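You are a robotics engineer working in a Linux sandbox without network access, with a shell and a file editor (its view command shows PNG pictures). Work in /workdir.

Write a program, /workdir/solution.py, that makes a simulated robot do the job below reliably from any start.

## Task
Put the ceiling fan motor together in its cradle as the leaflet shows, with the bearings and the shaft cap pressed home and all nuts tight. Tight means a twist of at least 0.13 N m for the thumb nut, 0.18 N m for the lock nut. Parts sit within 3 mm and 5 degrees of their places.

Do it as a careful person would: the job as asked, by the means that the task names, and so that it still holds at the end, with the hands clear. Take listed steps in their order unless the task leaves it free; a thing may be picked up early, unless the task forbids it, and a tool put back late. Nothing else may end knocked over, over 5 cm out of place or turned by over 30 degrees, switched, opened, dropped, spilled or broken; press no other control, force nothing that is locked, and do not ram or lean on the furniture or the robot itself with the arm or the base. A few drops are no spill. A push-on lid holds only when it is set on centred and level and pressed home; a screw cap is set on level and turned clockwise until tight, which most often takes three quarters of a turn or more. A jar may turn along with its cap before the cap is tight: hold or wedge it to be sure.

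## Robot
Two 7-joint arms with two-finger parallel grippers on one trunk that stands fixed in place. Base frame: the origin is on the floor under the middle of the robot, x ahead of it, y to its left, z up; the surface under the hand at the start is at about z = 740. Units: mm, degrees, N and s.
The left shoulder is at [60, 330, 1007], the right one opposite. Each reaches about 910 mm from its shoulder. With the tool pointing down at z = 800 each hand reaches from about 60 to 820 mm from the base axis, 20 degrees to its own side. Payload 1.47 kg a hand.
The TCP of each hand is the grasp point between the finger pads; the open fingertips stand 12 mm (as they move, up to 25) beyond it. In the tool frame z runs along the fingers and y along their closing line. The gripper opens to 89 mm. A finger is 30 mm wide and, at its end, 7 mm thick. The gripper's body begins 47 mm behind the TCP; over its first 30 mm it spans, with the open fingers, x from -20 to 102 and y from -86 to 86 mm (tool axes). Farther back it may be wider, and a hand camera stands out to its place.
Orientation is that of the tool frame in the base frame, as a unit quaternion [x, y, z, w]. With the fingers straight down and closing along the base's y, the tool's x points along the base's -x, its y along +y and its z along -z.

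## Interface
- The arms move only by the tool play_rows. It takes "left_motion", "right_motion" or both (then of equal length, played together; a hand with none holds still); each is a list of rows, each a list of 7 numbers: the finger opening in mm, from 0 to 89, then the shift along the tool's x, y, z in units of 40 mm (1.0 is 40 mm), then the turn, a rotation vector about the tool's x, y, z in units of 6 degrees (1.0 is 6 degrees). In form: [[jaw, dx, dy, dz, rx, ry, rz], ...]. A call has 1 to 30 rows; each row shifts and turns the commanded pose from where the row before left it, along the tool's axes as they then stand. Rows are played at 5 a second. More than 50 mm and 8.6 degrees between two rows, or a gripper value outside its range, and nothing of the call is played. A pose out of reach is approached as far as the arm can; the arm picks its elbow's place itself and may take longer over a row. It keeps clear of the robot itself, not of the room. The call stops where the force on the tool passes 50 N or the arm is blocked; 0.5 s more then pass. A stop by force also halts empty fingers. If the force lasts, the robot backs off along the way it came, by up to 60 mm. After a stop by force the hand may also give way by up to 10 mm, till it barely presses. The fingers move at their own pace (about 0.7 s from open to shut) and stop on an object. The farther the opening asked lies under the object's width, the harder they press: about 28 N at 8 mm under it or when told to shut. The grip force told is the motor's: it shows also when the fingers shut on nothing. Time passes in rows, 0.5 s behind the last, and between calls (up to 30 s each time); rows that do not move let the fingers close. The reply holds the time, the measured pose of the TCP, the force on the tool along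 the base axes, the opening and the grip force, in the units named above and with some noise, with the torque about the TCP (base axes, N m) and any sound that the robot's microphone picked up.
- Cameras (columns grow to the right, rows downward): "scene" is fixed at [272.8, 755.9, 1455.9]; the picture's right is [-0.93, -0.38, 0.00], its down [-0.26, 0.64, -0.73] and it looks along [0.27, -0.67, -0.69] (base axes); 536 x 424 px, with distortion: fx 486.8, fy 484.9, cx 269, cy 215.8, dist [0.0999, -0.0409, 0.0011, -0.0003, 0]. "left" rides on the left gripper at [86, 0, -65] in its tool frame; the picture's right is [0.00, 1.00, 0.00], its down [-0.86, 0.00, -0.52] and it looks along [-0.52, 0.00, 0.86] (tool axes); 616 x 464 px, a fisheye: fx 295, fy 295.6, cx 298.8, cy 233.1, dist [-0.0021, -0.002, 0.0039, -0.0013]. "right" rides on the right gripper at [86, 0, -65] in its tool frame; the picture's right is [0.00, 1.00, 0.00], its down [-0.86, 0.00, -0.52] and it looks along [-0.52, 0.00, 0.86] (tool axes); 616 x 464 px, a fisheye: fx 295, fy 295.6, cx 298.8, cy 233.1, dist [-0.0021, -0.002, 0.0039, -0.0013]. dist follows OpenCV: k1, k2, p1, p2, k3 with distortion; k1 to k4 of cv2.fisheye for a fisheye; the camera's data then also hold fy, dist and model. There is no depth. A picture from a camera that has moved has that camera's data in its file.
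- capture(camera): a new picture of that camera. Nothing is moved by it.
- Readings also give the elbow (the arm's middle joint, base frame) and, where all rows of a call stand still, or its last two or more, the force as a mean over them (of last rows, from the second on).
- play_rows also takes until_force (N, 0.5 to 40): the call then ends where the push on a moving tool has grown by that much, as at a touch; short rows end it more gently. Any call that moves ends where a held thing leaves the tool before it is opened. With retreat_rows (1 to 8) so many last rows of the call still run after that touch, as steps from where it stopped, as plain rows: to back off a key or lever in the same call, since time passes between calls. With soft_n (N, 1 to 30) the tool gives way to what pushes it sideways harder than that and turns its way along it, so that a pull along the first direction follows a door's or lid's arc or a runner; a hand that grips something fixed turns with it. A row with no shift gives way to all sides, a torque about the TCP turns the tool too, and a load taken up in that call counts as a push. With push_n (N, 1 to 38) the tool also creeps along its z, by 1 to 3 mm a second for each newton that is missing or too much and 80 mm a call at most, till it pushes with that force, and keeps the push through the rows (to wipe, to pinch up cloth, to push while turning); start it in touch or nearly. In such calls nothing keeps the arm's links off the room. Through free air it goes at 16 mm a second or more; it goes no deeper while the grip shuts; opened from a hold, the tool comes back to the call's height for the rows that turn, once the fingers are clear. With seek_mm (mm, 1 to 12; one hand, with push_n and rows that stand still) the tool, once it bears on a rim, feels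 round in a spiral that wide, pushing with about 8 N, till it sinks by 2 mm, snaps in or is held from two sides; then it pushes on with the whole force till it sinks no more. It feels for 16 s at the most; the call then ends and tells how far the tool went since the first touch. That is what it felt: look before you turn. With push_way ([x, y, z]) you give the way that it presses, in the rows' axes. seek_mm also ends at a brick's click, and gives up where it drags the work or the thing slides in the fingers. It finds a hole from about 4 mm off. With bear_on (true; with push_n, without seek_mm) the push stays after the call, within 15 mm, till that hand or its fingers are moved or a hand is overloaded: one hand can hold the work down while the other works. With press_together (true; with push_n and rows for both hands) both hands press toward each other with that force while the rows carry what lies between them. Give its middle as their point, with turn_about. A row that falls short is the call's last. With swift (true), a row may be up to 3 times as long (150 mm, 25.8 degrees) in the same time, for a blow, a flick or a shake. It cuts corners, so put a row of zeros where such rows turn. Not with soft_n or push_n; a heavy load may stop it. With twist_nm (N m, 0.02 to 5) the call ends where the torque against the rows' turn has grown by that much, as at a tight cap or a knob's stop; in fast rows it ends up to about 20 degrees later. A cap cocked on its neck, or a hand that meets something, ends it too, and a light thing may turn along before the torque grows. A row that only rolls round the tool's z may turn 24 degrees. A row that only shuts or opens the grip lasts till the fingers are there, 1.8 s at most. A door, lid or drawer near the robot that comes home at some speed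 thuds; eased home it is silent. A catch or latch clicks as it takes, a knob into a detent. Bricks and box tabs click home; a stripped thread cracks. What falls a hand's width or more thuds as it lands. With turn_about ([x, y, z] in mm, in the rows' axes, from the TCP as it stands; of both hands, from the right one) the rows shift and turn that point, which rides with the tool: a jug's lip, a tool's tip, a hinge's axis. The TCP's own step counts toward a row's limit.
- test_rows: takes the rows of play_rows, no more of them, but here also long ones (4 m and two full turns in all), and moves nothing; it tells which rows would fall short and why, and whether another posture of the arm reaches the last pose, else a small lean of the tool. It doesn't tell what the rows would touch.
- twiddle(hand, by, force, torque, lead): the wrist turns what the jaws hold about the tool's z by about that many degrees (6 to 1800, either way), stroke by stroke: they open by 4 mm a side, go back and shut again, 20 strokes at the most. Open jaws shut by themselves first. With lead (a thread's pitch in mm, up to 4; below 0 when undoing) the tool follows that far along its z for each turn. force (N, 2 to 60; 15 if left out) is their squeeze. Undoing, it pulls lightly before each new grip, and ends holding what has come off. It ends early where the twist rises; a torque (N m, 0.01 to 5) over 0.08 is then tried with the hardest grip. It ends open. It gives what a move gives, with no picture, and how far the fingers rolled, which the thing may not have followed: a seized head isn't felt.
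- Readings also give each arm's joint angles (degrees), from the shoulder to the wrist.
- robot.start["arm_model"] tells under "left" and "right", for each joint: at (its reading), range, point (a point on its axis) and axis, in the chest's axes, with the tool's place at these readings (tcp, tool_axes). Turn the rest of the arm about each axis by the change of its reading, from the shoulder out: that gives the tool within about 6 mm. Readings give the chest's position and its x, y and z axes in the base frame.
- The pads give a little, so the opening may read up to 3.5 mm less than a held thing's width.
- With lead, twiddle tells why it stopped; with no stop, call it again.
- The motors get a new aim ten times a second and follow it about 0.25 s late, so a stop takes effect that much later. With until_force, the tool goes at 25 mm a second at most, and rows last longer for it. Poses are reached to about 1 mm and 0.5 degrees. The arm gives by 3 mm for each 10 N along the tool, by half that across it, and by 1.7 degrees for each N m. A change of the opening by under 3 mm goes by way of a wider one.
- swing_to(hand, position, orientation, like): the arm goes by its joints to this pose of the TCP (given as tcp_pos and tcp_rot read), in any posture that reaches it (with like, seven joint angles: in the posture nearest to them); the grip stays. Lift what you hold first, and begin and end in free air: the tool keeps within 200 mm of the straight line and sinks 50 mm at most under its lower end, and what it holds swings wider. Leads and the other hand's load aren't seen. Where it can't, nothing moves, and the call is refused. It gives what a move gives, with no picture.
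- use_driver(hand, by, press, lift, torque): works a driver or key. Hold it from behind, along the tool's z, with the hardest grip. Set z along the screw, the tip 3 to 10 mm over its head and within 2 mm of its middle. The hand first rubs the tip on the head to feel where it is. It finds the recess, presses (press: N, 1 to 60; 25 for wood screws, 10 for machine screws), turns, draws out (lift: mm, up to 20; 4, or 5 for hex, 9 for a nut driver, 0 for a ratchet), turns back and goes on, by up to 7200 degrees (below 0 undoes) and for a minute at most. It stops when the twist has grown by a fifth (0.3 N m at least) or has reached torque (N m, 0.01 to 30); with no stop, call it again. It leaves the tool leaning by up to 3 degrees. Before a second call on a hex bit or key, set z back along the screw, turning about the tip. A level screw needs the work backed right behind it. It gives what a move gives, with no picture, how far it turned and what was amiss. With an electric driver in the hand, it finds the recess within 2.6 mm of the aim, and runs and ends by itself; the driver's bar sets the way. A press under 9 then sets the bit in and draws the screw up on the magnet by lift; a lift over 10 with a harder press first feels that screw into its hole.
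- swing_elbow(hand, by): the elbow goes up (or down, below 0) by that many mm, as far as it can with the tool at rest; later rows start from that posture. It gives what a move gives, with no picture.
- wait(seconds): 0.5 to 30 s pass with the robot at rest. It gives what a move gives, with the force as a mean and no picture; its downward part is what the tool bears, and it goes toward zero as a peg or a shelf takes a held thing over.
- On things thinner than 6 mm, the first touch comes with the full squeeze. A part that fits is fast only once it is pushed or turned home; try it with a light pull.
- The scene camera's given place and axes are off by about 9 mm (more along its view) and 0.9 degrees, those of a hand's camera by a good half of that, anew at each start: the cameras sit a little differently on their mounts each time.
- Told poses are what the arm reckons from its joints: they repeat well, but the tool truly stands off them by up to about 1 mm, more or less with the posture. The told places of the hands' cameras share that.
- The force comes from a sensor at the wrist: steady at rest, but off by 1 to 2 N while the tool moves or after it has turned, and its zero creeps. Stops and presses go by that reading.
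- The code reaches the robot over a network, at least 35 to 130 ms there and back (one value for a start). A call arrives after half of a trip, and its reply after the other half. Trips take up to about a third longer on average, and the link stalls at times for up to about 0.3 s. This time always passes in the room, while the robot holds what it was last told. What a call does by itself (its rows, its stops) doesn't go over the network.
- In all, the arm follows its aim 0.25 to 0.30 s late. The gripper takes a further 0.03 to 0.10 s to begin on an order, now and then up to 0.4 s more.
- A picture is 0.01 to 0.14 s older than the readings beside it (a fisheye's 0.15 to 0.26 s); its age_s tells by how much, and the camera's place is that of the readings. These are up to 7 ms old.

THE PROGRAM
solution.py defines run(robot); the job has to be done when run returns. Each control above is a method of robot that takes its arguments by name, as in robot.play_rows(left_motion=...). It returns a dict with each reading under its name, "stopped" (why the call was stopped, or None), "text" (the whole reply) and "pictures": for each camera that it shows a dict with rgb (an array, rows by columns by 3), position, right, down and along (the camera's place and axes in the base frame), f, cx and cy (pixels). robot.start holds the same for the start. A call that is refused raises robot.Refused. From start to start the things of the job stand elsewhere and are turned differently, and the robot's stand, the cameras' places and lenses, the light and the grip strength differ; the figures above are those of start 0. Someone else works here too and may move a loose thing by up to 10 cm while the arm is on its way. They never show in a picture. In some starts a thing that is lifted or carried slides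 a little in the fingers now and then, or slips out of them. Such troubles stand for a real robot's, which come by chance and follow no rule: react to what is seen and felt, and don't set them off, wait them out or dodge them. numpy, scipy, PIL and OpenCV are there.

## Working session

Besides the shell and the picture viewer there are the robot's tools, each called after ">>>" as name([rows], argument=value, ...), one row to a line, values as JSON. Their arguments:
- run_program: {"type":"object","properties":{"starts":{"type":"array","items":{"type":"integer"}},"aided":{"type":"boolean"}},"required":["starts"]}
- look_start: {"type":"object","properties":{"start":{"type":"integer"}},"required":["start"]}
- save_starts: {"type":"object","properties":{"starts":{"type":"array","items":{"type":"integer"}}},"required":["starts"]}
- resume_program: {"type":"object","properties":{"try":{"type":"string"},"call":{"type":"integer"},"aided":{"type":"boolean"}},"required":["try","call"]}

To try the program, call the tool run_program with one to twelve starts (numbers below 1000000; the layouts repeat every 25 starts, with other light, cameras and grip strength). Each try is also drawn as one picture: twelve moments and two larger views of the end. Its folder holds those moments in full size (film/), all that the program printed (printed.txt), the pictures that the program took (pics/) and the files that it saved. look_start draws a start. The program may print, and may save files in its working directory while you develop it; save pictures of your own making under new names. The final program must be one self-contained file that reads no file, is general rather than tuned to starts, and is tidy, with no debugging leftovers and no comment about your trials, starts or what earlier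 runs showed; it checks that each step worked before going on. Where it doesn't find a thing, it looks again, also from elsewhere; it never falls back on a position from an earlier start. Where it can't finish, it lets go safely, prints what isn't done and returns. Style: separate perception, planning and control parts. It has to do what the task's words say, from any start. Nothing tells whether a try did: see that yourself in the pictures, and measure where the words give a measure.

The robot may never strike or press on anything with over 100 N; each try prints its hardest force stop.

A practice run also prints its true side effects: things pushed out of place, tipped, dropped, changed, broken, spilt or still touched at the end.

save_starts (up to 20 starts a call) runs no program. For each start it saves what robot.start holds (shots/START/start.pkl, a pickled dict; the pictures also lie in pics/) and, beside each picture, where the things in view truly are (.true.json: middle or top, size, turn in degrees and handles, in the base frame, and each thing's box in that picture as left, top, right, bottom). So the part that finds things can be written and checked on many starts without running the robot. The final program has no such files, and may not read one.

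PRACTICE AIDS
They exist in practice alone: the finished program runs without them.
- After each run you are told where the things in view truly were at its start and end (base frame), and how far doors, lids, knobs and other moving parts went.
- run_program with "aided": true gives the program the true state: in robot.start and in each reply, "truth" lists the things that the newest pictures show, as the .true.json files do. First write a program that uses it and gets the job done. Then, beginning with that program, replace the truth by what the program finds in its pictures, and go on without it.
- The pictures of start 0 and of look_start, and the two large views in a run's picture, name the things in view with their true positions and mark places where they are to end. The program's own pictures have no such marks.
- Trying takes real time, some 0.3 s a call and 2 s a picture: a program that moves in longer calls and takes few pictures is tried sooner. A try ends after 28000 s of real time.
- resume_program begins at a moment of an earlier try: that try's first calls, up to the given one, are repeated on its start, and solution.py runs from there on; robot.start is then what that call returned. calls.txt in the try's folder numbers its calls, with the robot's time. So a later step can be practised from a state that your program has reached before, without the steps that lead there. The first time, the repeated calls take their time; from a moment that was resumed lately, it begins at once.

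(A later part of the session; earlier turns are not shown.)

```bash
cd /workdir; cat tools/harness.py; cat /tmp/drops.py; for r in 500 504 508 512 523; do grep -h "lying_at" runs/030_start$r/log.txt | cut -c1-260; done; grep -h "lying_at" runs/030_start518/log.txt | head -8 | cut -c1-260
```

```text
# ---------------- development harness ----------------
import pickle as _pk, sys as _sys, time as _tm, traceback as _tb, base64 as _b64, zlib as _zl, resource as _rs, io as _io
np.set_printoptions(suppress=True, linewidth=250, precision=1)
_log = open('log.txt', 'w', buffering=1)
_S = dict(n=0, t=0, truth=[], looks=[], ind=0)
_KINDS = {k.name: k for k in (BASE, RED, RING, STATOR, BLUE, COVER, THUMB, CARRIER, LOCK, TERMINAL, CAPACITOR, CANOPY, CAP)}
_TN = {'stator': 'wound fan stator', 'carrier': 'capacitor carrier', 'capacitor': 'round capacitor'}
def _L(*a): print('%4d %6.1f' % (_S['n'], _S['t']), *a, file=_log)
def _P(p): return '(%.1f %.1f %.1f y%.1f t%.1f)' % (*p[:3, 3], yaw_of(p), tilt_of(p))
def _T(kind, near):
    c = [t for t in _S['truth'] if t['name'] == _TN.get(kind.name, kind.name)]
    if not c: return ''
    t = min(c, key=lambda t: span(t['centre'], near)); p = np.array(t['centre'], float); y = t['yaw']
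    if kind in (BASE, COVER): y += 90; p = p - 9.5 * heading(y)
    if kind is CARRIER: y += 180
    return 'TRUE(%.1f %.1f %.0f..%.0f y%.0f t%.0f)' % (p[0], p[1], *t['foot_top_z'], wrap(y), t['tilt'])
class _Spy:
    def __init__(s, r): s.r = r; s.start = r.start; s.Refused = r.Refused
    def __getattr__(s, name):
        def f(**k):
            _S['n'] += 1
            r = getattr(s.r, name)(**k); _S['t'] = r.get('time', _S['t'])
            if name == 'capture': _S['truth'] = r.get('truth', [])
            return r
        return f
_call = Arm.call
def _lcall(s, control, **k):
    try: _call(s, control, **k)
    finally:
        rows = k.get(s.side + '_motion'); o = {a: (round(b, 2) if isinstance(b, float) else b) for a, b in k.items() if a not in (s.side + '_motion', 'push_way', 'hand', 'position', 'orientation', 'like')}
        tx = ' / '.join(l for l in s.text.split('\n') if not l.startswith(('time', 'left_', 'right_', 'chest', 'truth')) and 'joints allow' not in l)
        if control != 'wait' or tx:
            _L('  .', s.side[0], _sys._getframe(2).f_code.co_name if rows else control, len(rows) if rows else '', o or '', '%.1f %.1f %.1f y%.1f l%.0f' % (*s.pose[:3, 3], hand_yaw(s.pose), 180 - tilt_of(s.pose)), 'o%.1f' % s.opening, 'F', s.force, 'J%d,%d,%d' % tuple(s.joints[:3]) if _sys._getframe(2).f_code.co_name == 'follow' else '', tx.split('; the commanded')[0][:230])
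Arm.call = _lcall
_look = Arm.look
def _llook(s):
    v = _look(s); v.n = _S['n']
    _S['looks'].append(dict(n=_S['n'], side=s.side, pose=s.pose, opening=s.opening, mount=s.mount, truth=_S['truth']))
    _pk.dump(_S['looks'], open('looks.pkl', 'wb')); return v
Arm.look = _llook
def _wrapf(name, show):
    f = globals()[name]
    def g(*a, **k):
        r = f(*a, **k); _L(name, show(r, *a)); return r
    globals()[name] = g
def _N(views): return [getattr(v, 'n', 0) for v in views]
_wrapf('recognise', lambda r, p, v, *a: '%s %s was %s now %s m%.2f %s' % (p.kind.name, _N(v), _P(p.pose), _P(r.pose), r.merit, _T(p.kind, r.place)))
_wrapf('sharpen', lambda r, p, v, o: '%s %s was %s now %s s%.2f %s' % (p.kind.name, _N(v), _P(p.pose), _P(r), support(Body(p.kind.shape, r), v, o), _T(p.kind, r[:3, 3])))
_wrapf('grip_seen', lambda r, k, g, v: '%s %s was %s now %s s%.2f %s' % (k.name, _N([v]), _P(v.hand.pose @ g), _P(v.hand.pose @ r[0]), r[1], _T(k, v.hand.pose[:3, 3])))
_wrapf('stator_seen', lambda r, p, f, v, o: '%s tip %s s%.2f %s' % (_P(r), transform(r, (0, 0, 150)), support(shaft_tip(Part(STATOR, r)), v, o), _T(STATOR, f)))
_wrapf('inspect', lambda r, p, v, o: '%s %s want %s seen %s m%.2f %s' % (p.kind.name, _N(v), _P(p.pose), _P(r.pose), r.merit, _T(p.kind, r.place)))
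_wrapf('find_parts', lambda r, *a: '; '.join('%s %.0f,%.0f m%.2f' % (p.kind.name, *p.place[:2], p.merit) for p in r))
def _wrapm(cls, name, show):
    f = getattr(cls, name)
    def g(*a, **k):
        _L('#', name, show(*a)); return f(*a, **k)
    setattr(cls, name, g)
_wrapm(Cell, 'pick', lambda c, arm, p, w: '%s %s lean %.0f cost %.1f %s' % (p.kind.name, arm.side, 180 - tilt_of(p.pose @ w.hand), w.cost, _P(p.pose)))
_wrapm(Cell, 'examine', lambda c, k, p: '%s %s' % (k.name, p))
_wrapf('lying_at', lambda r, k, p, v, o: '%s %s at %s: %s centre %s m%.2f %s' % (k.name, _N(v), p, _P(r.pose), r.centre, r.merit, _T(k, r.centre)))
_wrapf('spots_like', lambda r, *a: ' '.join(map(str, r[:5])))
_wrapm(Assembly, 'lower', lambda s, arm, seat, poses, stop: '%s .. %s stop %.1f, tool-foot %.1f' % (_P(poses[0]), _P(poses[-1]), stop, arm.pose[2, 3] - (arm.pose @ s.cell.loads[arm.side].grip)[2, 3]))
for _n in ('press_home', 'tighten_thumb_nut', 'tighten_lock_nut', 'turn_carrier'): _wrapm(Assembly, _n, lambda *a: '')
for _n in ('withdraw', 'search', 'put_back', 'relocate', 'set_up'): _wrapm(Cell, _n, lambda *a: '')
def _state(c):
    pp = lambda L: [(p.kind.name, p.pose, p.merit) for p in L]
    return dict(loose=pp(c.loose), built=pp(c.built), relief=c.relief.heights.astype(np.float32), mounts={s: a.mount for s, a in c.arms.items()}, parked=c.parked, start={k: v for k, v in c.arms['left'].robot.start.items() if k in ('arm_model', 'chest position', 'chest axes')}, n=_S['n'], jaws={s: a.jaw for s, a in c.arms.items()})
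_step = Assembly.step
def _lstep(s, seat):
    i = SEATS.index(seat); _L('=== STEP', i, seat.kind.name, 'cpu %.0f mem %d' % (_tm.process_time(), _rs.getrusage(0).ru_maxrss / 1024), _tm.ctime()[11:19])
    if i >= _STOP: raise Setback('dev stop')
    _pk.dump(_state(s.cell), open('state%d.pkl' % i, 'wb')); _step(s, seat)
Assembly.step = _lstep
def print(*a, file=None, _p=print):
    _p(*a, file=file)
    if file is None: _L('!!!', *a)
_run = run
def run(robot):
    spy = _Spy(robot)
    try:
        if not _RESUME: return _run(spy)
        st = _pk.loads(_zl.decompress(_b64.b64decode(_RESUME))); spy.start = {**robot.start, **st['start']}; _S['n'] = st['n']
        def acq(c):
            c.loose, c.built = ([Part(_KINDS[k], p, m) for k, p, m in st[L]] for L in ('loose', 'built')); c.relief.heights = st['relief']; c.parked = st['parked']
            for s, a in c.arms.items(): a.mount[:] = st['mounts'][s]; a.jaw = st['jaws'][s]; c.look(a)
        Cell.get_acquainted = acq
        step = Assembly.step
        Assembly.step = lambda s, seat: step(s, seat) if SEATS.index(seat) >= len(st['built']) - 1 else None
        _run(spy)
    except Exception:
        _tb.print_exc(file=_log); print('CRASH', _tb.format_exc()[-400:])
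    finally:
        _L('=== END cpu %.0f' % _tm.process_time(), _tm.ctime()[11:19])
exec(open('/workdir/tools/off.py').read())
import ast
K={k.name:k for k in KN.values()}
DR=[]
for run in sorted(glob.glob('/workdir/runs/028_*')):
    run=run.split('/')[-1]; cur=None
    for l in open(f'/workdir/runs/{run}/log.txt'):
        if m:=re.match(r'\s*(\d+)\s+\S+ DROP (.*?) at \[(.*?)\] (.*)',l):
            t=ast.literal_eval(m.group(4)); cur=dict(run=run,kind=K[m.group(2)],at=np.array(m.group(3).split(),float),t=t[0] if t else None,n0=int(m.group(1)))
        if m:=re.match(r'\s*(\d+)\s+\S+ CIRCLED',l):
            cur['ns']=[n for n in looks(run)[1] if cur['n0']<n<=int(m.group(1))]; DR.append(cur)
 125  228.9 lying_at thumb nut [107, 113, 119, 125] at [406. 146. 748.]: (419.9 145.2 749.5 y-5.8 t90.2) centre [407.5 146.4 749.5] m0.42 TRUE(408.0 147.0 737..762 y85 t90)
 178  315.8 lying_at thumb nut [160, 166, 172, 178] at [458.6 159.5 766. ]: (459.8 159.6 740.0 y148.5 t0.0) centre [459.8 159.6 752.5] m0.60 TRUE(460.0 160.0 740..765 y-58 t0)
 253  430.3 lying_at terminal block [235, 241, 247, 253] at [ 682.2 -170.9  757. ]: (686.0 -173.3 740.0 y74.4 t0.0) centre [ 686.  -173.3  752. ] m0.57 TRUE(686.0 -173.0 740..764 y75 t0)
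 325  545.4 lying_at capacitor [307, 313, 319, 325] at [680.1 -95.7 784. ]: (680.5 -96.3 800.5 y-79.3 t179.6) centre [680.4 -96.2 778. ] m0.35 TRUE(681.0 -96.0 740..785 y-50 t0)
 374  619.4 lying_at capacitor [356, 362, 368, 374] at [ 490.9 -212.3  748. ]: (498.4 -236.6 754.1 y-69.4 t90.2) centre [ 490.5 -215.5  754. ] m0.54 TRUE(491.0 -216.0 735..772 y21 t90)
 422  691.1 lying_at capacitor [404, 410, 416, 422] at [ 476.4 -186.8  784. ]: (475.1 -185.6 797.0 y154.1 t178.6) centre [ 475.6 -185.8  774.5] m0.34 TRUE(476.0 -186.0 740..785 y-92 t0)
 473  771.0 lying_at capacitor [455, 461, 467, 473] at [ 487.4 -213.   748. ]: (497.8 -235.0 753.7 y108.5 t88.8) centre [ 490.7 -213.7  754.2] m0.54 TRUE(491.0 -214.0 738..769 y-161 t90)
 522  841.4 lying_at capacitor [504, 510, 516, 522] at [ 480.6 -179.2  784. ]: (480.7 -179.4 800.3 y-23.5 t179.6) centre [ 480.5 -179.3  777.8] m0.33 TRUE(481.0 -179.0 740..785 y-126 t0)
 577  935.1 lying_at capacitor [559, 565, 571, 577] at [ 480.4 -180.   784. ]: (480.6 -179.0 800.7 y57.5 t179.6) centre [ 480.5 -179.2  778.2] m0.31 TRUE(481.0 -179.0 740..785 y-126 t0)
 624 1009.8 lying_at capacitor [606, 612, 618, 624] at [ 490.  -219.6  748. ]: (499.5 -240.7 753.6 y-70.8 t90.1) centre [ 492.1 -219.5  753.6] m0.55 TRUE(492.0 -220.0 735..772 y-160 t90)
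 672 1080.1 lying_at capacitor [654, 660, 666, 672] at [ 476.6 -187.4  784. ]: (478.2 -186.0 800.7 y73.6 t179.5) centre [ 478.1 -186.2  778.2] m0.33 TRUE(478.0 -186.0 740..785 y-148 t0)
 719 1154.8 lying_at capacitor [701, 707, 713, 719] at [ 490.2 -224.8  748. ]: (498.3 -238.2 753.9 y109.6 t89.5) centre [ 490.7 -217.1  754.1] m0.58 TRUE(491.0 -217.0 734..773 y-160 t90)
 767 1224.7 lying_at capacitor [749, 755, 761, 767] at [ 480.6 -189.7  784. ]: (481.9 -189.3 800.4 y110.6 t179.5) centre [ 482.  -189.4  777.9] m0.33 TRUE(482.0 -189.0 740..785 y-115 t0)
 840 1341.6 lying_at shaft cap [822, 828, 834, 840] at [671.1  -6.6 748. ]: (668.1 -6.8 740.0 y27.0 t0.0) centre [668.1  -6.8 747. ] m0.78 TRUE(668.0 -7.0 740..754 y-21 t0)
 129  238.6 lying_at thumb nut [111, 117, 123, 129] at [ 485.5 -404.4  748. ]: (484.9 -403.7 740.0 y-121.3 t0.0) centre [ 484.9 -403.7  752.5] m0.64 TRUE(485.0 -403.0 740..765 y175 t0)
 208  365.8 lying_at capacitor [190, 196, 202, 208] at [471.5 -16.5 865. ]: (486.6 -6.0 874.4 y34.6 t108.9) centre [469.  -18.  867.1] m0.45 TRUE(466.0 -31.0 740..767 y-47 t90)
 268  473.4 lying_at capacitor [250, 256, 262, 268] at [468.5 -13.5 865. ]: (486.5 -3.6 875.1 y30.4 t109.7) centre [468.2 -14.4 867.5] m0.48 TRUE(466.0 -31.0 740..767 y-47 t90)
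 348  604.5 lying_at shaft cap [330, 336, 342, 348] at [ 559.4 -387.4  748. ]: (558.9 -384.5 740.0 y-94.6 t0.0) centre [ 558.9 -384.5  747. ] m0.78 TRUE(559.0 -384.0 740..754 y111 t0)
 422  728.0 lying_at terminal block [404, 410, 416, 422] at [ 407.9 -126.9  766. ]: (407.5 -117.0 754.9 y-3.2 t89.5) centre [ 406.8 -128.9  755. ] m0.60 TRUE(406.0 -128.0 740..770 y177 t90)
 470  804.6 lying_at terminal block [452, 458, 464, 470] at [ 439.1 -154.5  757. ]: (441.3 -160.1 740.0 y23.5 t0.0) centre [ 441.3 -160.1  752. ] m0.47 TRUE(440.0 -159.0 740..764 y-156 t0)
 130  236.7 lying_at thumb nut [112, 118, 124, 130] at [421. -34. 748.]: (422.1 -35.2 765.3 y74.8 t179.3) centre [422.  -35.3 752.8] m0.54 TRUE(422.0 -35.0 740..765 y140 t180)
 177  306.0 lying_at thumb nut [159, 165, 171, 177] at [435.5  -9.2 748. ]: (437.3 7.7 750.1 y93.3 t91.4) centre [438.   -4.8 749.9] m0.44 TRUE(438.0 -6.0 737..762 y-177 t90)
 228  377.5 lying_at thumb nut [210, 216, 222, 228] at [478.6  -1.5 757. ]: (481.7 -1.2 740.0 y67.5 t0.0) centre [481.7  -1.2 752.5] m0.61 TRUE(481.0 -1.0 740..765 y-68 t0)
 301  491.2 lying_at capacitor [283, 289, 295, 301] at [ 736.5 -133.4  784. ]: (737.7 -133.8 800.7 y-168.4 t179.5) centre [ 737.9 -133.7  778.2] m0.35 TRUE(738.0 -133.0 740..785 y-158 t0)
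 348  555.1 lying_at capacitor [330, 336, 342, 348] at [560.1 -32.1 883. ]: (542.8 -49.8 882.2 y48.9 t76.4) centre [557.2 -33.3 887.5] m0.46 TRUE(522.0 -28.0 735..772 y-104 t90)
 408  658.9 lying_at capacitor [390, 396, 402, 408] at [567.5 -22.5 874. ]: (543.4 -33.9 876.0 y50.6 t77.3) centre [557.3 -16.9 881. ] m0.52 TRUE(522.0 -28.0 735..772 y-104 t90)
 487  785.3 lying_at lock nut [469, 475, 481, 487] at [482.2 126.8 757. ]: (483.4 125.3 740.0 y41.6 t0.0) centre [483.4 125.3 747. ] m0.48 TRUE(484.0 125.0 740..754 y98 t0)
 560  897.5 lying_at shaft cap [542, 548, 554, 560] at [468.7 -47.3 748. ]: (471.7 -45.3 740.0 y50.0 t0.0) centre [471.7 -45.3 747. ] m0.76 TRUE(471.0 -45.0 740..754 y17 t0)
 125  235.4 lying_at thumb nut [107, 113, 119, 125] at [400.1 127.5 766. ]: (399.8 129.3 778.0 y93.5 t177.8) centre [399.8 128.8 765.5] m0.37 TRUE(399.0 128.0 740..765 y-112 t0)
 197  354.6 lying_at thumb nut [179, 185, 191, 197] at [433.  44. 748.]: (432.0 43.3 765.1 y62.1 t179.6) centre [432.   43.2 752.6] m0.61 TRUE(431.0 42.0 740..765 y-178 t180)
 241  420.6 lying_at thumb nut [223, 229, 235, 241] at [471.9 -15.7 748. ]: (455.1 -17.6 749.8 y-178.0 t91.2) centre [467.6 -17.2 749.5] m0.45 TRUE(467.0 -18.0 736..763 y-88 t90)
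 290  484.8 lying_at thumb nut [272, 278, 284, 290] at [480.7 -39.3 766. ]: (481.1 -39.6 778.4 y-166.1 t179.3) centre [481.3 -39.6 765.9] m0.37 TRUE(481.0 -40.0 740..765 y-119 t0)
 336  549.9 lying_at thumb nut [318, 324, 330, 336] at [498.1 -14.9 748. ]: (514.7 -14.3 750.2 y4.3 t91.5) centre [502.2 -15.2 749.9] m0.44 TRUE(501.0 -16.0 736..763 y-85 t90)
 386  629.3 lying_at thumb nut [368, 374, 380, 386] at [499.2 -39.7 766. ]: (500.6 -41.0 777.9 y-76.1 t178.1) centre [500.5 -40.6 765.4] m0.34 TRUE(499.0 -40.0 740..765 y178 t0)
 449  735.4 lying_at terminal block [431, 437, 443, 449] at [759.7  58.5 766. ]: (759.3 59.8 740.0 y-149.5 t0.0) centre [759.3  59.8 752. ] m0.54 TRUE(759.0 59.0 740..764 y31 t0)
 523  859.3 lying_at lock nut [505, 511, 517, 523] at [500.  69. 757.]: (500.9 69.5 740.0 y-59.6 t0.0) centre [500.9  69.5 747. ] m0.48 TRUE(500.0 69.0 740..754 y132 t0)
 600  980.0 lying_at shaft cap [582, 588, 594, 600] at [ 563.7 -201.   748. ]: (563.6 -201.5 740.0 y-3.9 t0.0) centre [ 563.6 -201.5  747. ] m0.71 TRUE(562.0 -201.0 740..754 y-134 t0)
 130  234.2 lying_at thumb nut [112, 118, 124, 130] at [493.2  16.6 766. ]: (492.8 16.1 778.4 y103.9 t178.4) centre [492.9  15.8 765.9] m0.34 TRUE(494.0 18.0 740..765 y71 t0)
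 183  310.6 lying_at thumb nut [165, 171, 177, 183] at [501.5   2.7 748. ]: (497.7 -12.3 749.8 y-97.8 t90.3) centre [499.4   0.1 749.7] m0.41 TRUE(500.0 1.0 737..762 y-8 t90)
 228  371.3 lying_at thumb nut [210, 216, 222, 228] at [499.8  21.3 766. ]: (499.5 20.7 778.1 y-162.4 t177.3) centre [500.   20.8 765.6] m0.31 TRUE(501.0 22.0 740..765 y67 t0)
 277  446.6 lying_at thumb nut [259, 265, 271, 277] at [506.7  35.3 748. ]: (516.1 46.8 749.9 y-127.0 t88.9) centre [508.5  36.8 750.2] m0.47 TRUE(510.0 39.0 736..763 y143 t90)
 322  509.3 lying_at thumb nut [304, 310, 316, 322] at [497.5  18.8 766. ]: (498.8 18.1 778.6 y82.2 t178.6) centre [498.8  17.8 766.1] m0.33 TRUE(500.0 20.0 740..765 y156 t0)
 376  599.7 lying_at thumb nut [358, 364, 370, 376] at [499.2  18.8 766. ]: (499.0 17.3 740.0 y122.7 t0.0) centre [499.   17.3 752.5] m0.47 TRUE(500.0 20.0 740..765 y156 t0)
 453  717.5 lying_at lock nut [435, 441, 447, 453] at [519.6 -65.2 757. ]: (518.4 -63.8 740.0 y98.1 t0.0) centre [518.4 -63.8 747. ] m0.56 TRUE(519.0 -63.0 740..754 y138 t0)
 529  832.7 lying_at terminal block [511, 517, 523, 529] at [ 489. -140.  757.]: (488.4 -135.6 740.0 y173.9 t0.0) centre [ 488.4 -135.6  752. ] m0.56 TRUE(489.0 -135.0 740..764 y174 t0)
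 604  960.3 lying_at capacitor [586, 592, 598, 604] at [459.5  43.5 856. ]: (448.7 41.0 888.4 y-179.7 t154.5) centre [458.4  41.  868.1] m0.41 TRUE(463.0 64.0 736..772 y-29 t90)
 664 1062.5 lying_at capacitor [646, 652, 658, 664] at [462.5  46.5 856. ]: (472.0 25.2 865.3 y-51.8 t107.0) centre [458.6  42.1 858.8] m0.33 TRUE(463.0 64.0 736..772 y-29 t90)
 133  239.2 lying_at thumb nut [115, 121, 127, 133] at [505. 101. 847.]: (501.3 114.8 863.9 y93.7 t145.7) centre [501.8 107.8 853.6] m0.27 TRUE(505.0 77.0 736..763 y30 t90)
 187  326.9 lying_at thumb nut [169, 175, 181, 187] at [505.  98. 847.]: (501.9 95.8 834.6 y22.3 t0.0) centre [501.9  95.8 847.1] m0.18 TRUE(505.0 77.0 736..763 y30 t90)
 211  358.4 lying_at thumb nut [193, 199, 205, 211] at [520. 158. 838.]: (523.7 153.9 834.0 y140.6 t27.6) centre [519.3 157.6 845.1] m0.31 TRUE(505.0 77.0 736..763 y30 t90)
 265  448.0 lying_at thumb nut [247, 253, 259, 265] at [505. 101. 847.]: (502.7 114.1 864.3 y109.1 t137.2) centre [505.5 106.  855.1] m0.32 TRUE(505.0 77.0 736..763 y30 t90)
 319  536.8 lying_at thumb nut [301, 307, 313, 319] at [505.  98. 847.]: (501.8 99.5 833.6 y45.6 t0.0) centre [501.8  99.5 846.1] m0.12 TRUE(505.0 77.0 736..763 y30 t90)
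 343  568.2 lying_at thumb nut [325, 331, 337, 343] at [520. 155. 838.]: (513.9 168.7 853.8 y126.5 t128.3) centre [519.7 160.8 846. ] m0.22 TRUE(505.0 77.0 736..763 y30 t90)
 397  673.5 lying_at thumb nut [379, 385, 391, 397] at [505.  98. 847.]: (503.9 98.0 827.9 y103.5 t21.7) centre [502.8 102.5 839.5] m0.25 TRUE(505.0 77.0 736..763 y30 t90)
 451  764.0 lying_at thumb nut [433, 439, 445, 451] at [505.  98. 847.]: (499.7 84.3 835.3 y80.3 t29.2) centre [500.7  90.4 846.2] m0.28 TRUE(505.0 77.0 736..763 y30 t90)
```

```bash
cd /workdir; cat src/10_models.py
```

```text
# ======================================================================================
# Models: the shapes of the parts and of the hand
# ======================================================================================

def circle_points(radius, z, centre=(0, 0), pitch=2.5):
    """Points on a level circle, and its tangents there."""
    angles = np.linspace(0, 2 * np.pi, int(np.clip(2 * np.pi * radius / pitch, 20, 100)), endpoint=False)
    cos, sin, zero = np.cos(angles), np.sin(angles), np.zeros_like(angles)
    return np.c_[centre[0] + radius * cos, centre[1] + radius * sin, z + zero], np.c_[-sin, cos, zero]


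def line_points(a, b, pitch=2.0):
    a, b = np.array(a, float), np.array(b, float)
    count = max(2, int(np.linalg.norm(b - a) / pitch))
    return a + np.outer((np.arange(count) + 0.5) / count, b - a), np.tile(unit(b - a), (count, 1))


@dataclass
class Tube:
    """An upright tube. rims names those that show as edges: top, bore, foot, and the side's outline."""
    bore: float
    radius: float
    low: float
    high: float
    at: tuple = (0.0, 0.0)
    rims: str = "top bore foot side"

    def edges(self):
        circles = (("top", self.radius, self.high), ("bore", self.bore, self.high), ("foot", self.radius, self.low))
        return [circle_points(r, z, self.at) for name, r, z in circles if name in self.rims and r > 0]

    def outline(self, eye):
        distance = span(eye, self.at)
        if "side" not in self.rims or distance < 1.5 * self.radius:
            return []
        middle, half = bearing(eye[:2] - self.at), np.degrees(np.arccos(self.radius / distance))
        feet = [self.radius * heading(middle + sign * half) + (*self.at, 0) for sign in (-1, 1)]
        return [line_points(foot + self.low * Z, foot + self.high * Z) for foot in feet]

    def surface(self, pitch):
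        """Points that cover both ends."""
        radii = np.linspace(0, self.radius, 2 + int(self.radius / pitch))
        return np.vstack([circle_points(radius, z, self.at, pitch)[0] for radius in radii for z in (self.low, self.high)])

    def middle_line(self):
        return line_points((*self.at, self.low), (*self.at, self.high), 1)[0]

    def column(self):
        return *self.at, self.bore, self.radius, self.high

    def hides(self, points, rays, slack):
        ends = (np.array([[self.low + slack], [self.high - slack]]) - points[:, 2]) / rays[:, 2]
        first, last = np.maximum(ends.min(0), 0), np.minimum(ends.max(0), 1)
        start, way = points[:, :2] - self.at, rays[:, :2]
        nearest = np.clip(-(start * way).sum(1) / (way * way).sum(1), first, last)
        inner, *outer = (np.linalg.norm(start + t[:, None] * way, axis=1) for t in (nearest, first, last))
        in_wall = np.maximum(*outer) > self.bore + slack if self.bore else True
        return (first < last) & (inner < self.radius - slack) & in_wall


@dataclass
class Box:
    """A box along the axes. rims names the edges that show: those of the top and the upright ones."""
    low: tuple
    high: tuple
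    rims: str = "top side"

    def edges(self):
        (x0, y0, z0), (x1, y1, z1) = self.low, self.high
        corners = [(x0, y0), (x1, y0), (x1, y1), (x0, y1)]
        top = [line_points((*corners[i - 1], z1), (*corners[i], z1)) for i in range(4)]
        sides = [line_points((*corner, z0), (*corner, z1)) for corner in corners]
        return top * ("top" in self.rims) + sides * ("side" in self.rims)

    def outline(self, eye):
        return []

    def surface(self, pitch):
        ticks = [np.linspace(a, b, 2 + int((b - a) / pitch)) for a, b in zip(self.low, self.high)]
        points = np.stack(np.meshgrid(*ticks), -1).reshape(-1, 3)
        return points[(np.isclose(points, self.low) | np.isclose(points, self.high)).any(1)]

    def middle_line(self):
        return line_points((0, 0, self.low[2]), (0, 0, self.high[2]), 1)[0]

    def column(self):
        return *np.add(self.low, self.high)[:2] / 2, 0, span(self.low, self.high) / 2, self.high[2]

    def hides(self, points, rays, slack):
        ends = np.array([np.add(self.low, slack) - points, np.subtract(self.high, slack) - points]) / rays
        return np.maximum(ends.min(0).max(1), 0) < np.minimum(ends.max(0).min(1), 1)


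class Shape:
    """Solids, further edges drawn on them, finer ones that show only from near, and rings (radius, z, colour) of paint."""

    def __init__(self, *solids, marks=(), details=(), paint=()):
        self.solids, self.paint = solids, paint
        self.marks, self.details = list(marks), list(details)

    def from_near(self):
        return Shape(*self.solids, marks=self.marks + self.details, paint=self.paint)

    @cached_property
    def fixed(self):
        return [edge for solid in self.solids for edge in solid.edges()] + self.marks

    @cached_property
    def surface(self):
        return np.vstack([solid.surface(12) for solid in self.solids])

    def edges(self, eye):
        pieces = self.fixed + [line for solid in self.solids for line in solid.outline(eye)]
        return np.vstack([piece[0] for piece in pieces]), np.vstack([piece[1] for piece in pieces])

    def hides(self, points, eye, slack):
        rays = eye - points + 1e-6
        return np.any([solid.hides(points, rays, slack) for solid in self.solids], axis=0)


def rings(*pairs):
    return [circle_points(radius, z) for radius, z in pairs]


def rectangle(x0, x1, y0, y1, z):
    return Box((x0, y0, z), (x1, y1, z), "top").edges()


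LUG_RADIUS = 75.0
LUGS = [tuple(LUG_RADIUS * heading(angle)[:2]) for angle in (0, 120, 240)]
HOLDER_RADIUS = 28.3

BASE_SHAPE = Shape(
    Tube(61.4, 64.8, 18, 29.4, rims="top bore"), Tube(49, 61.4, 4, 21.2, rims="bore"),
    Tube(16.3, 20.8, 4, 12, rims="top bore"), *[Tube(0, 2.5, 30, 46, at, "side") for at in LUGS],
    marks=[line_points(*transform(upright(0, 0, 29.4, angle), [(65, 13 * side, 0), (82, 6 * side, 0)]), 1.2)
           for angle in (0, 120, 240) for side in (-1, 1)],
    paint=[(63, 29.4, "cream"), (35, 4, "steel")])
RED_SHAPE = Shape(Tube(6.2, 15.9, 0.7, 9.7), marks=rings((9, 10), (13, 10)), paint=[(11, 10, "red")])
RING_SHAPE = Shape(Tube(47.1, 59.7, 1.2, 15.7), paint=[(53.5, 16, "steel")])
STATOR_SHAPE = Shape(
    Tube(0, 6, 0, 12.5, rims=""), Tube(0, 46, 12.8, 30.4), Tube(0, 7.4, 32, 68.7, rims="top side"),
    Tube(0, 5, 68, 96, rims="side"), Tube(0, 3.9, 96, 149.3, rims="side"),
    marks=rings((41.5, 34.5), (21.5, 33), (3.2, 149.8)), paint=[(32, 36, "copper")])
SHAFT_TIP_SHAPE = Shape(Tube(0, 3.9, -24, -0.7, rims="side"), marks=rings((3.2, -0.2)))
BLUE_SHAPE = Shape(Tube(7.65, 17.4, 0.8, 10.7), marks=rings((10, 11), (14.6, 11)), paint=[(12.3, 11, "blue")])
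COVER_SHAPE = Shape(
    Tube(0, 64.4, 0, 12, rims="top"), Tube(0, 52, 12, 18, rims=""), Tube(0, 40, 18, 25, rims=""),
    Tube(0, 21.2, 25, 39), *[Tube(2.9, 8.7, 0, 5.7, at, "top bore") for at in LUGS],
    marks=rings((35.6, 25), (39.1, 25), (7.5, 40.3)), paint=[(14, 40, "cream"), (30, 25, "cream"), (52, 19, "cream")])
THUMB_SHAPE = Shape(Tube(0, 6, 0.2, 13, rims="foot side"), Tube(2.4, 9.5, 12.8, 24.8), details=rings((2.6, 0)),
                    paint=[(6, 25, "brass"), (9.5, 18, "brass")])
CARRIER_SHAPE = Shape(
    Tube(0, 51.8, 0, 3.3, rims="top"), Tube(5, 11, 3.5, 16.2), Tube(14.3, 15.9, 3.5, 11.3, (-HOLDER_RADIUS, 0), "top bore foot"),
    marks=rectangle(19.6, 37.1, -15.8, 15.8, 10.3) + rectangle(18.3, 38.4, -17.1, 17.1, 10.3), paint=[(48, 3, "slate")])
LOCK_SHAPE = Shape(Tube(4.8, 11.7, 1, 13.6), details=rings((4.8, 0.5)),
                   paint=[(8.5, 14, "steel"), (11.7, 7, "shaded steel")])
TERMINAL_SHAPE = Shape(
    Box((-8, -15, 0), (8, 15, 24)), marks=rectangle(-8, 8, -15, 15, 0.2), paint=[(6, 24, "orange")],
    details=[circle_points(3, 25, (x, y)) for x in (-4, 4) for y in (-9.5, 0, 9.5)]
    + [tuple(part[:, ::-1] for part in circle_points(2.2, x, (16.3, y))) for x in (-8.1, 8.1) for y in (-9.5, 0, 9.5)])
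CAPACITOR_SHAPE = Shape(Tube(0, 13.5, 0, 44.6), marks=rings((11.8, 45), (13.5, 36.3), (13.5, 12)),
                        details=rings((13.5, 38.7), (13.5, 14.4)), paint=[(7, 45, "black")])
CANOPY_SHAPE = Shape(
    Tube(0, 50, 0, 47.5), Tube(0, 45.6, 47.5, 53.4, rims="top"), Tube(0, 17.6, 53.2, 67.5), marks=rings((4.2, 69.2)),
    paint=[(11, 69, "cream"), (32, 53, "cream"), (50, 28, "cream")])
CAP_SHAPE = Shape(Tube(0, 9.7, 0.6, 12.6), details=rings((4.3, 0)), paint=[(6, 14, "black"), (9.7, 7, "black")])


def fingertip(opening):
    """How far the fingertips stand beyond the TCP; they swing on an arc as they open."""
    return np.sqrt(56.0 ** 2 - ((opening - 17) / 2) ** 2) - 30.9


def finger_boxes(opening):
    tip, half, knuckle = fingertip(opening), opening / 2, 58.4 + 0.31 * opening
    links = ((15, half, half + 7.5, tip - 18, tip), (15, half, half + 10, tip - 38, tip - 18),
             (16, half, half + 22, tip - 55, tip - 38), (17, max(0.6 * half, 12), knuckle, -80, tip - 55))
    return [Box((-wide, low, near), (wide, high, far)) for wide, inner, outer, near, far in links
            for low, high in ((inner, outer), (-outer, -inner))]


PALM = Box((-25, -55, -120), (38, 55, -47))
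HAND_FITTINGS = (Box((75, -20, -95), (112, 20, -58)), Box((36, -15, -122), (95, 15, -95)),
                 Box((-62, -35, -115), (-25, 35, -75)), Box((-42, -42, -260), (42, 42, -120)))


def hand_shape(opening):
    """What of the hand its own camera sees, in the tool frame."""
    return Shape(PALM, *finger_boxes(opening))


@lru_cache(maxsize=None)
def hand_points(opening, pitch):
    """Points on the surface of the hand, in the tool frame."""
    return np.vstack([box.surface(pitch) for box in (PALM, *finger_boxes(opening), *HAND_FITTINGS)])
```

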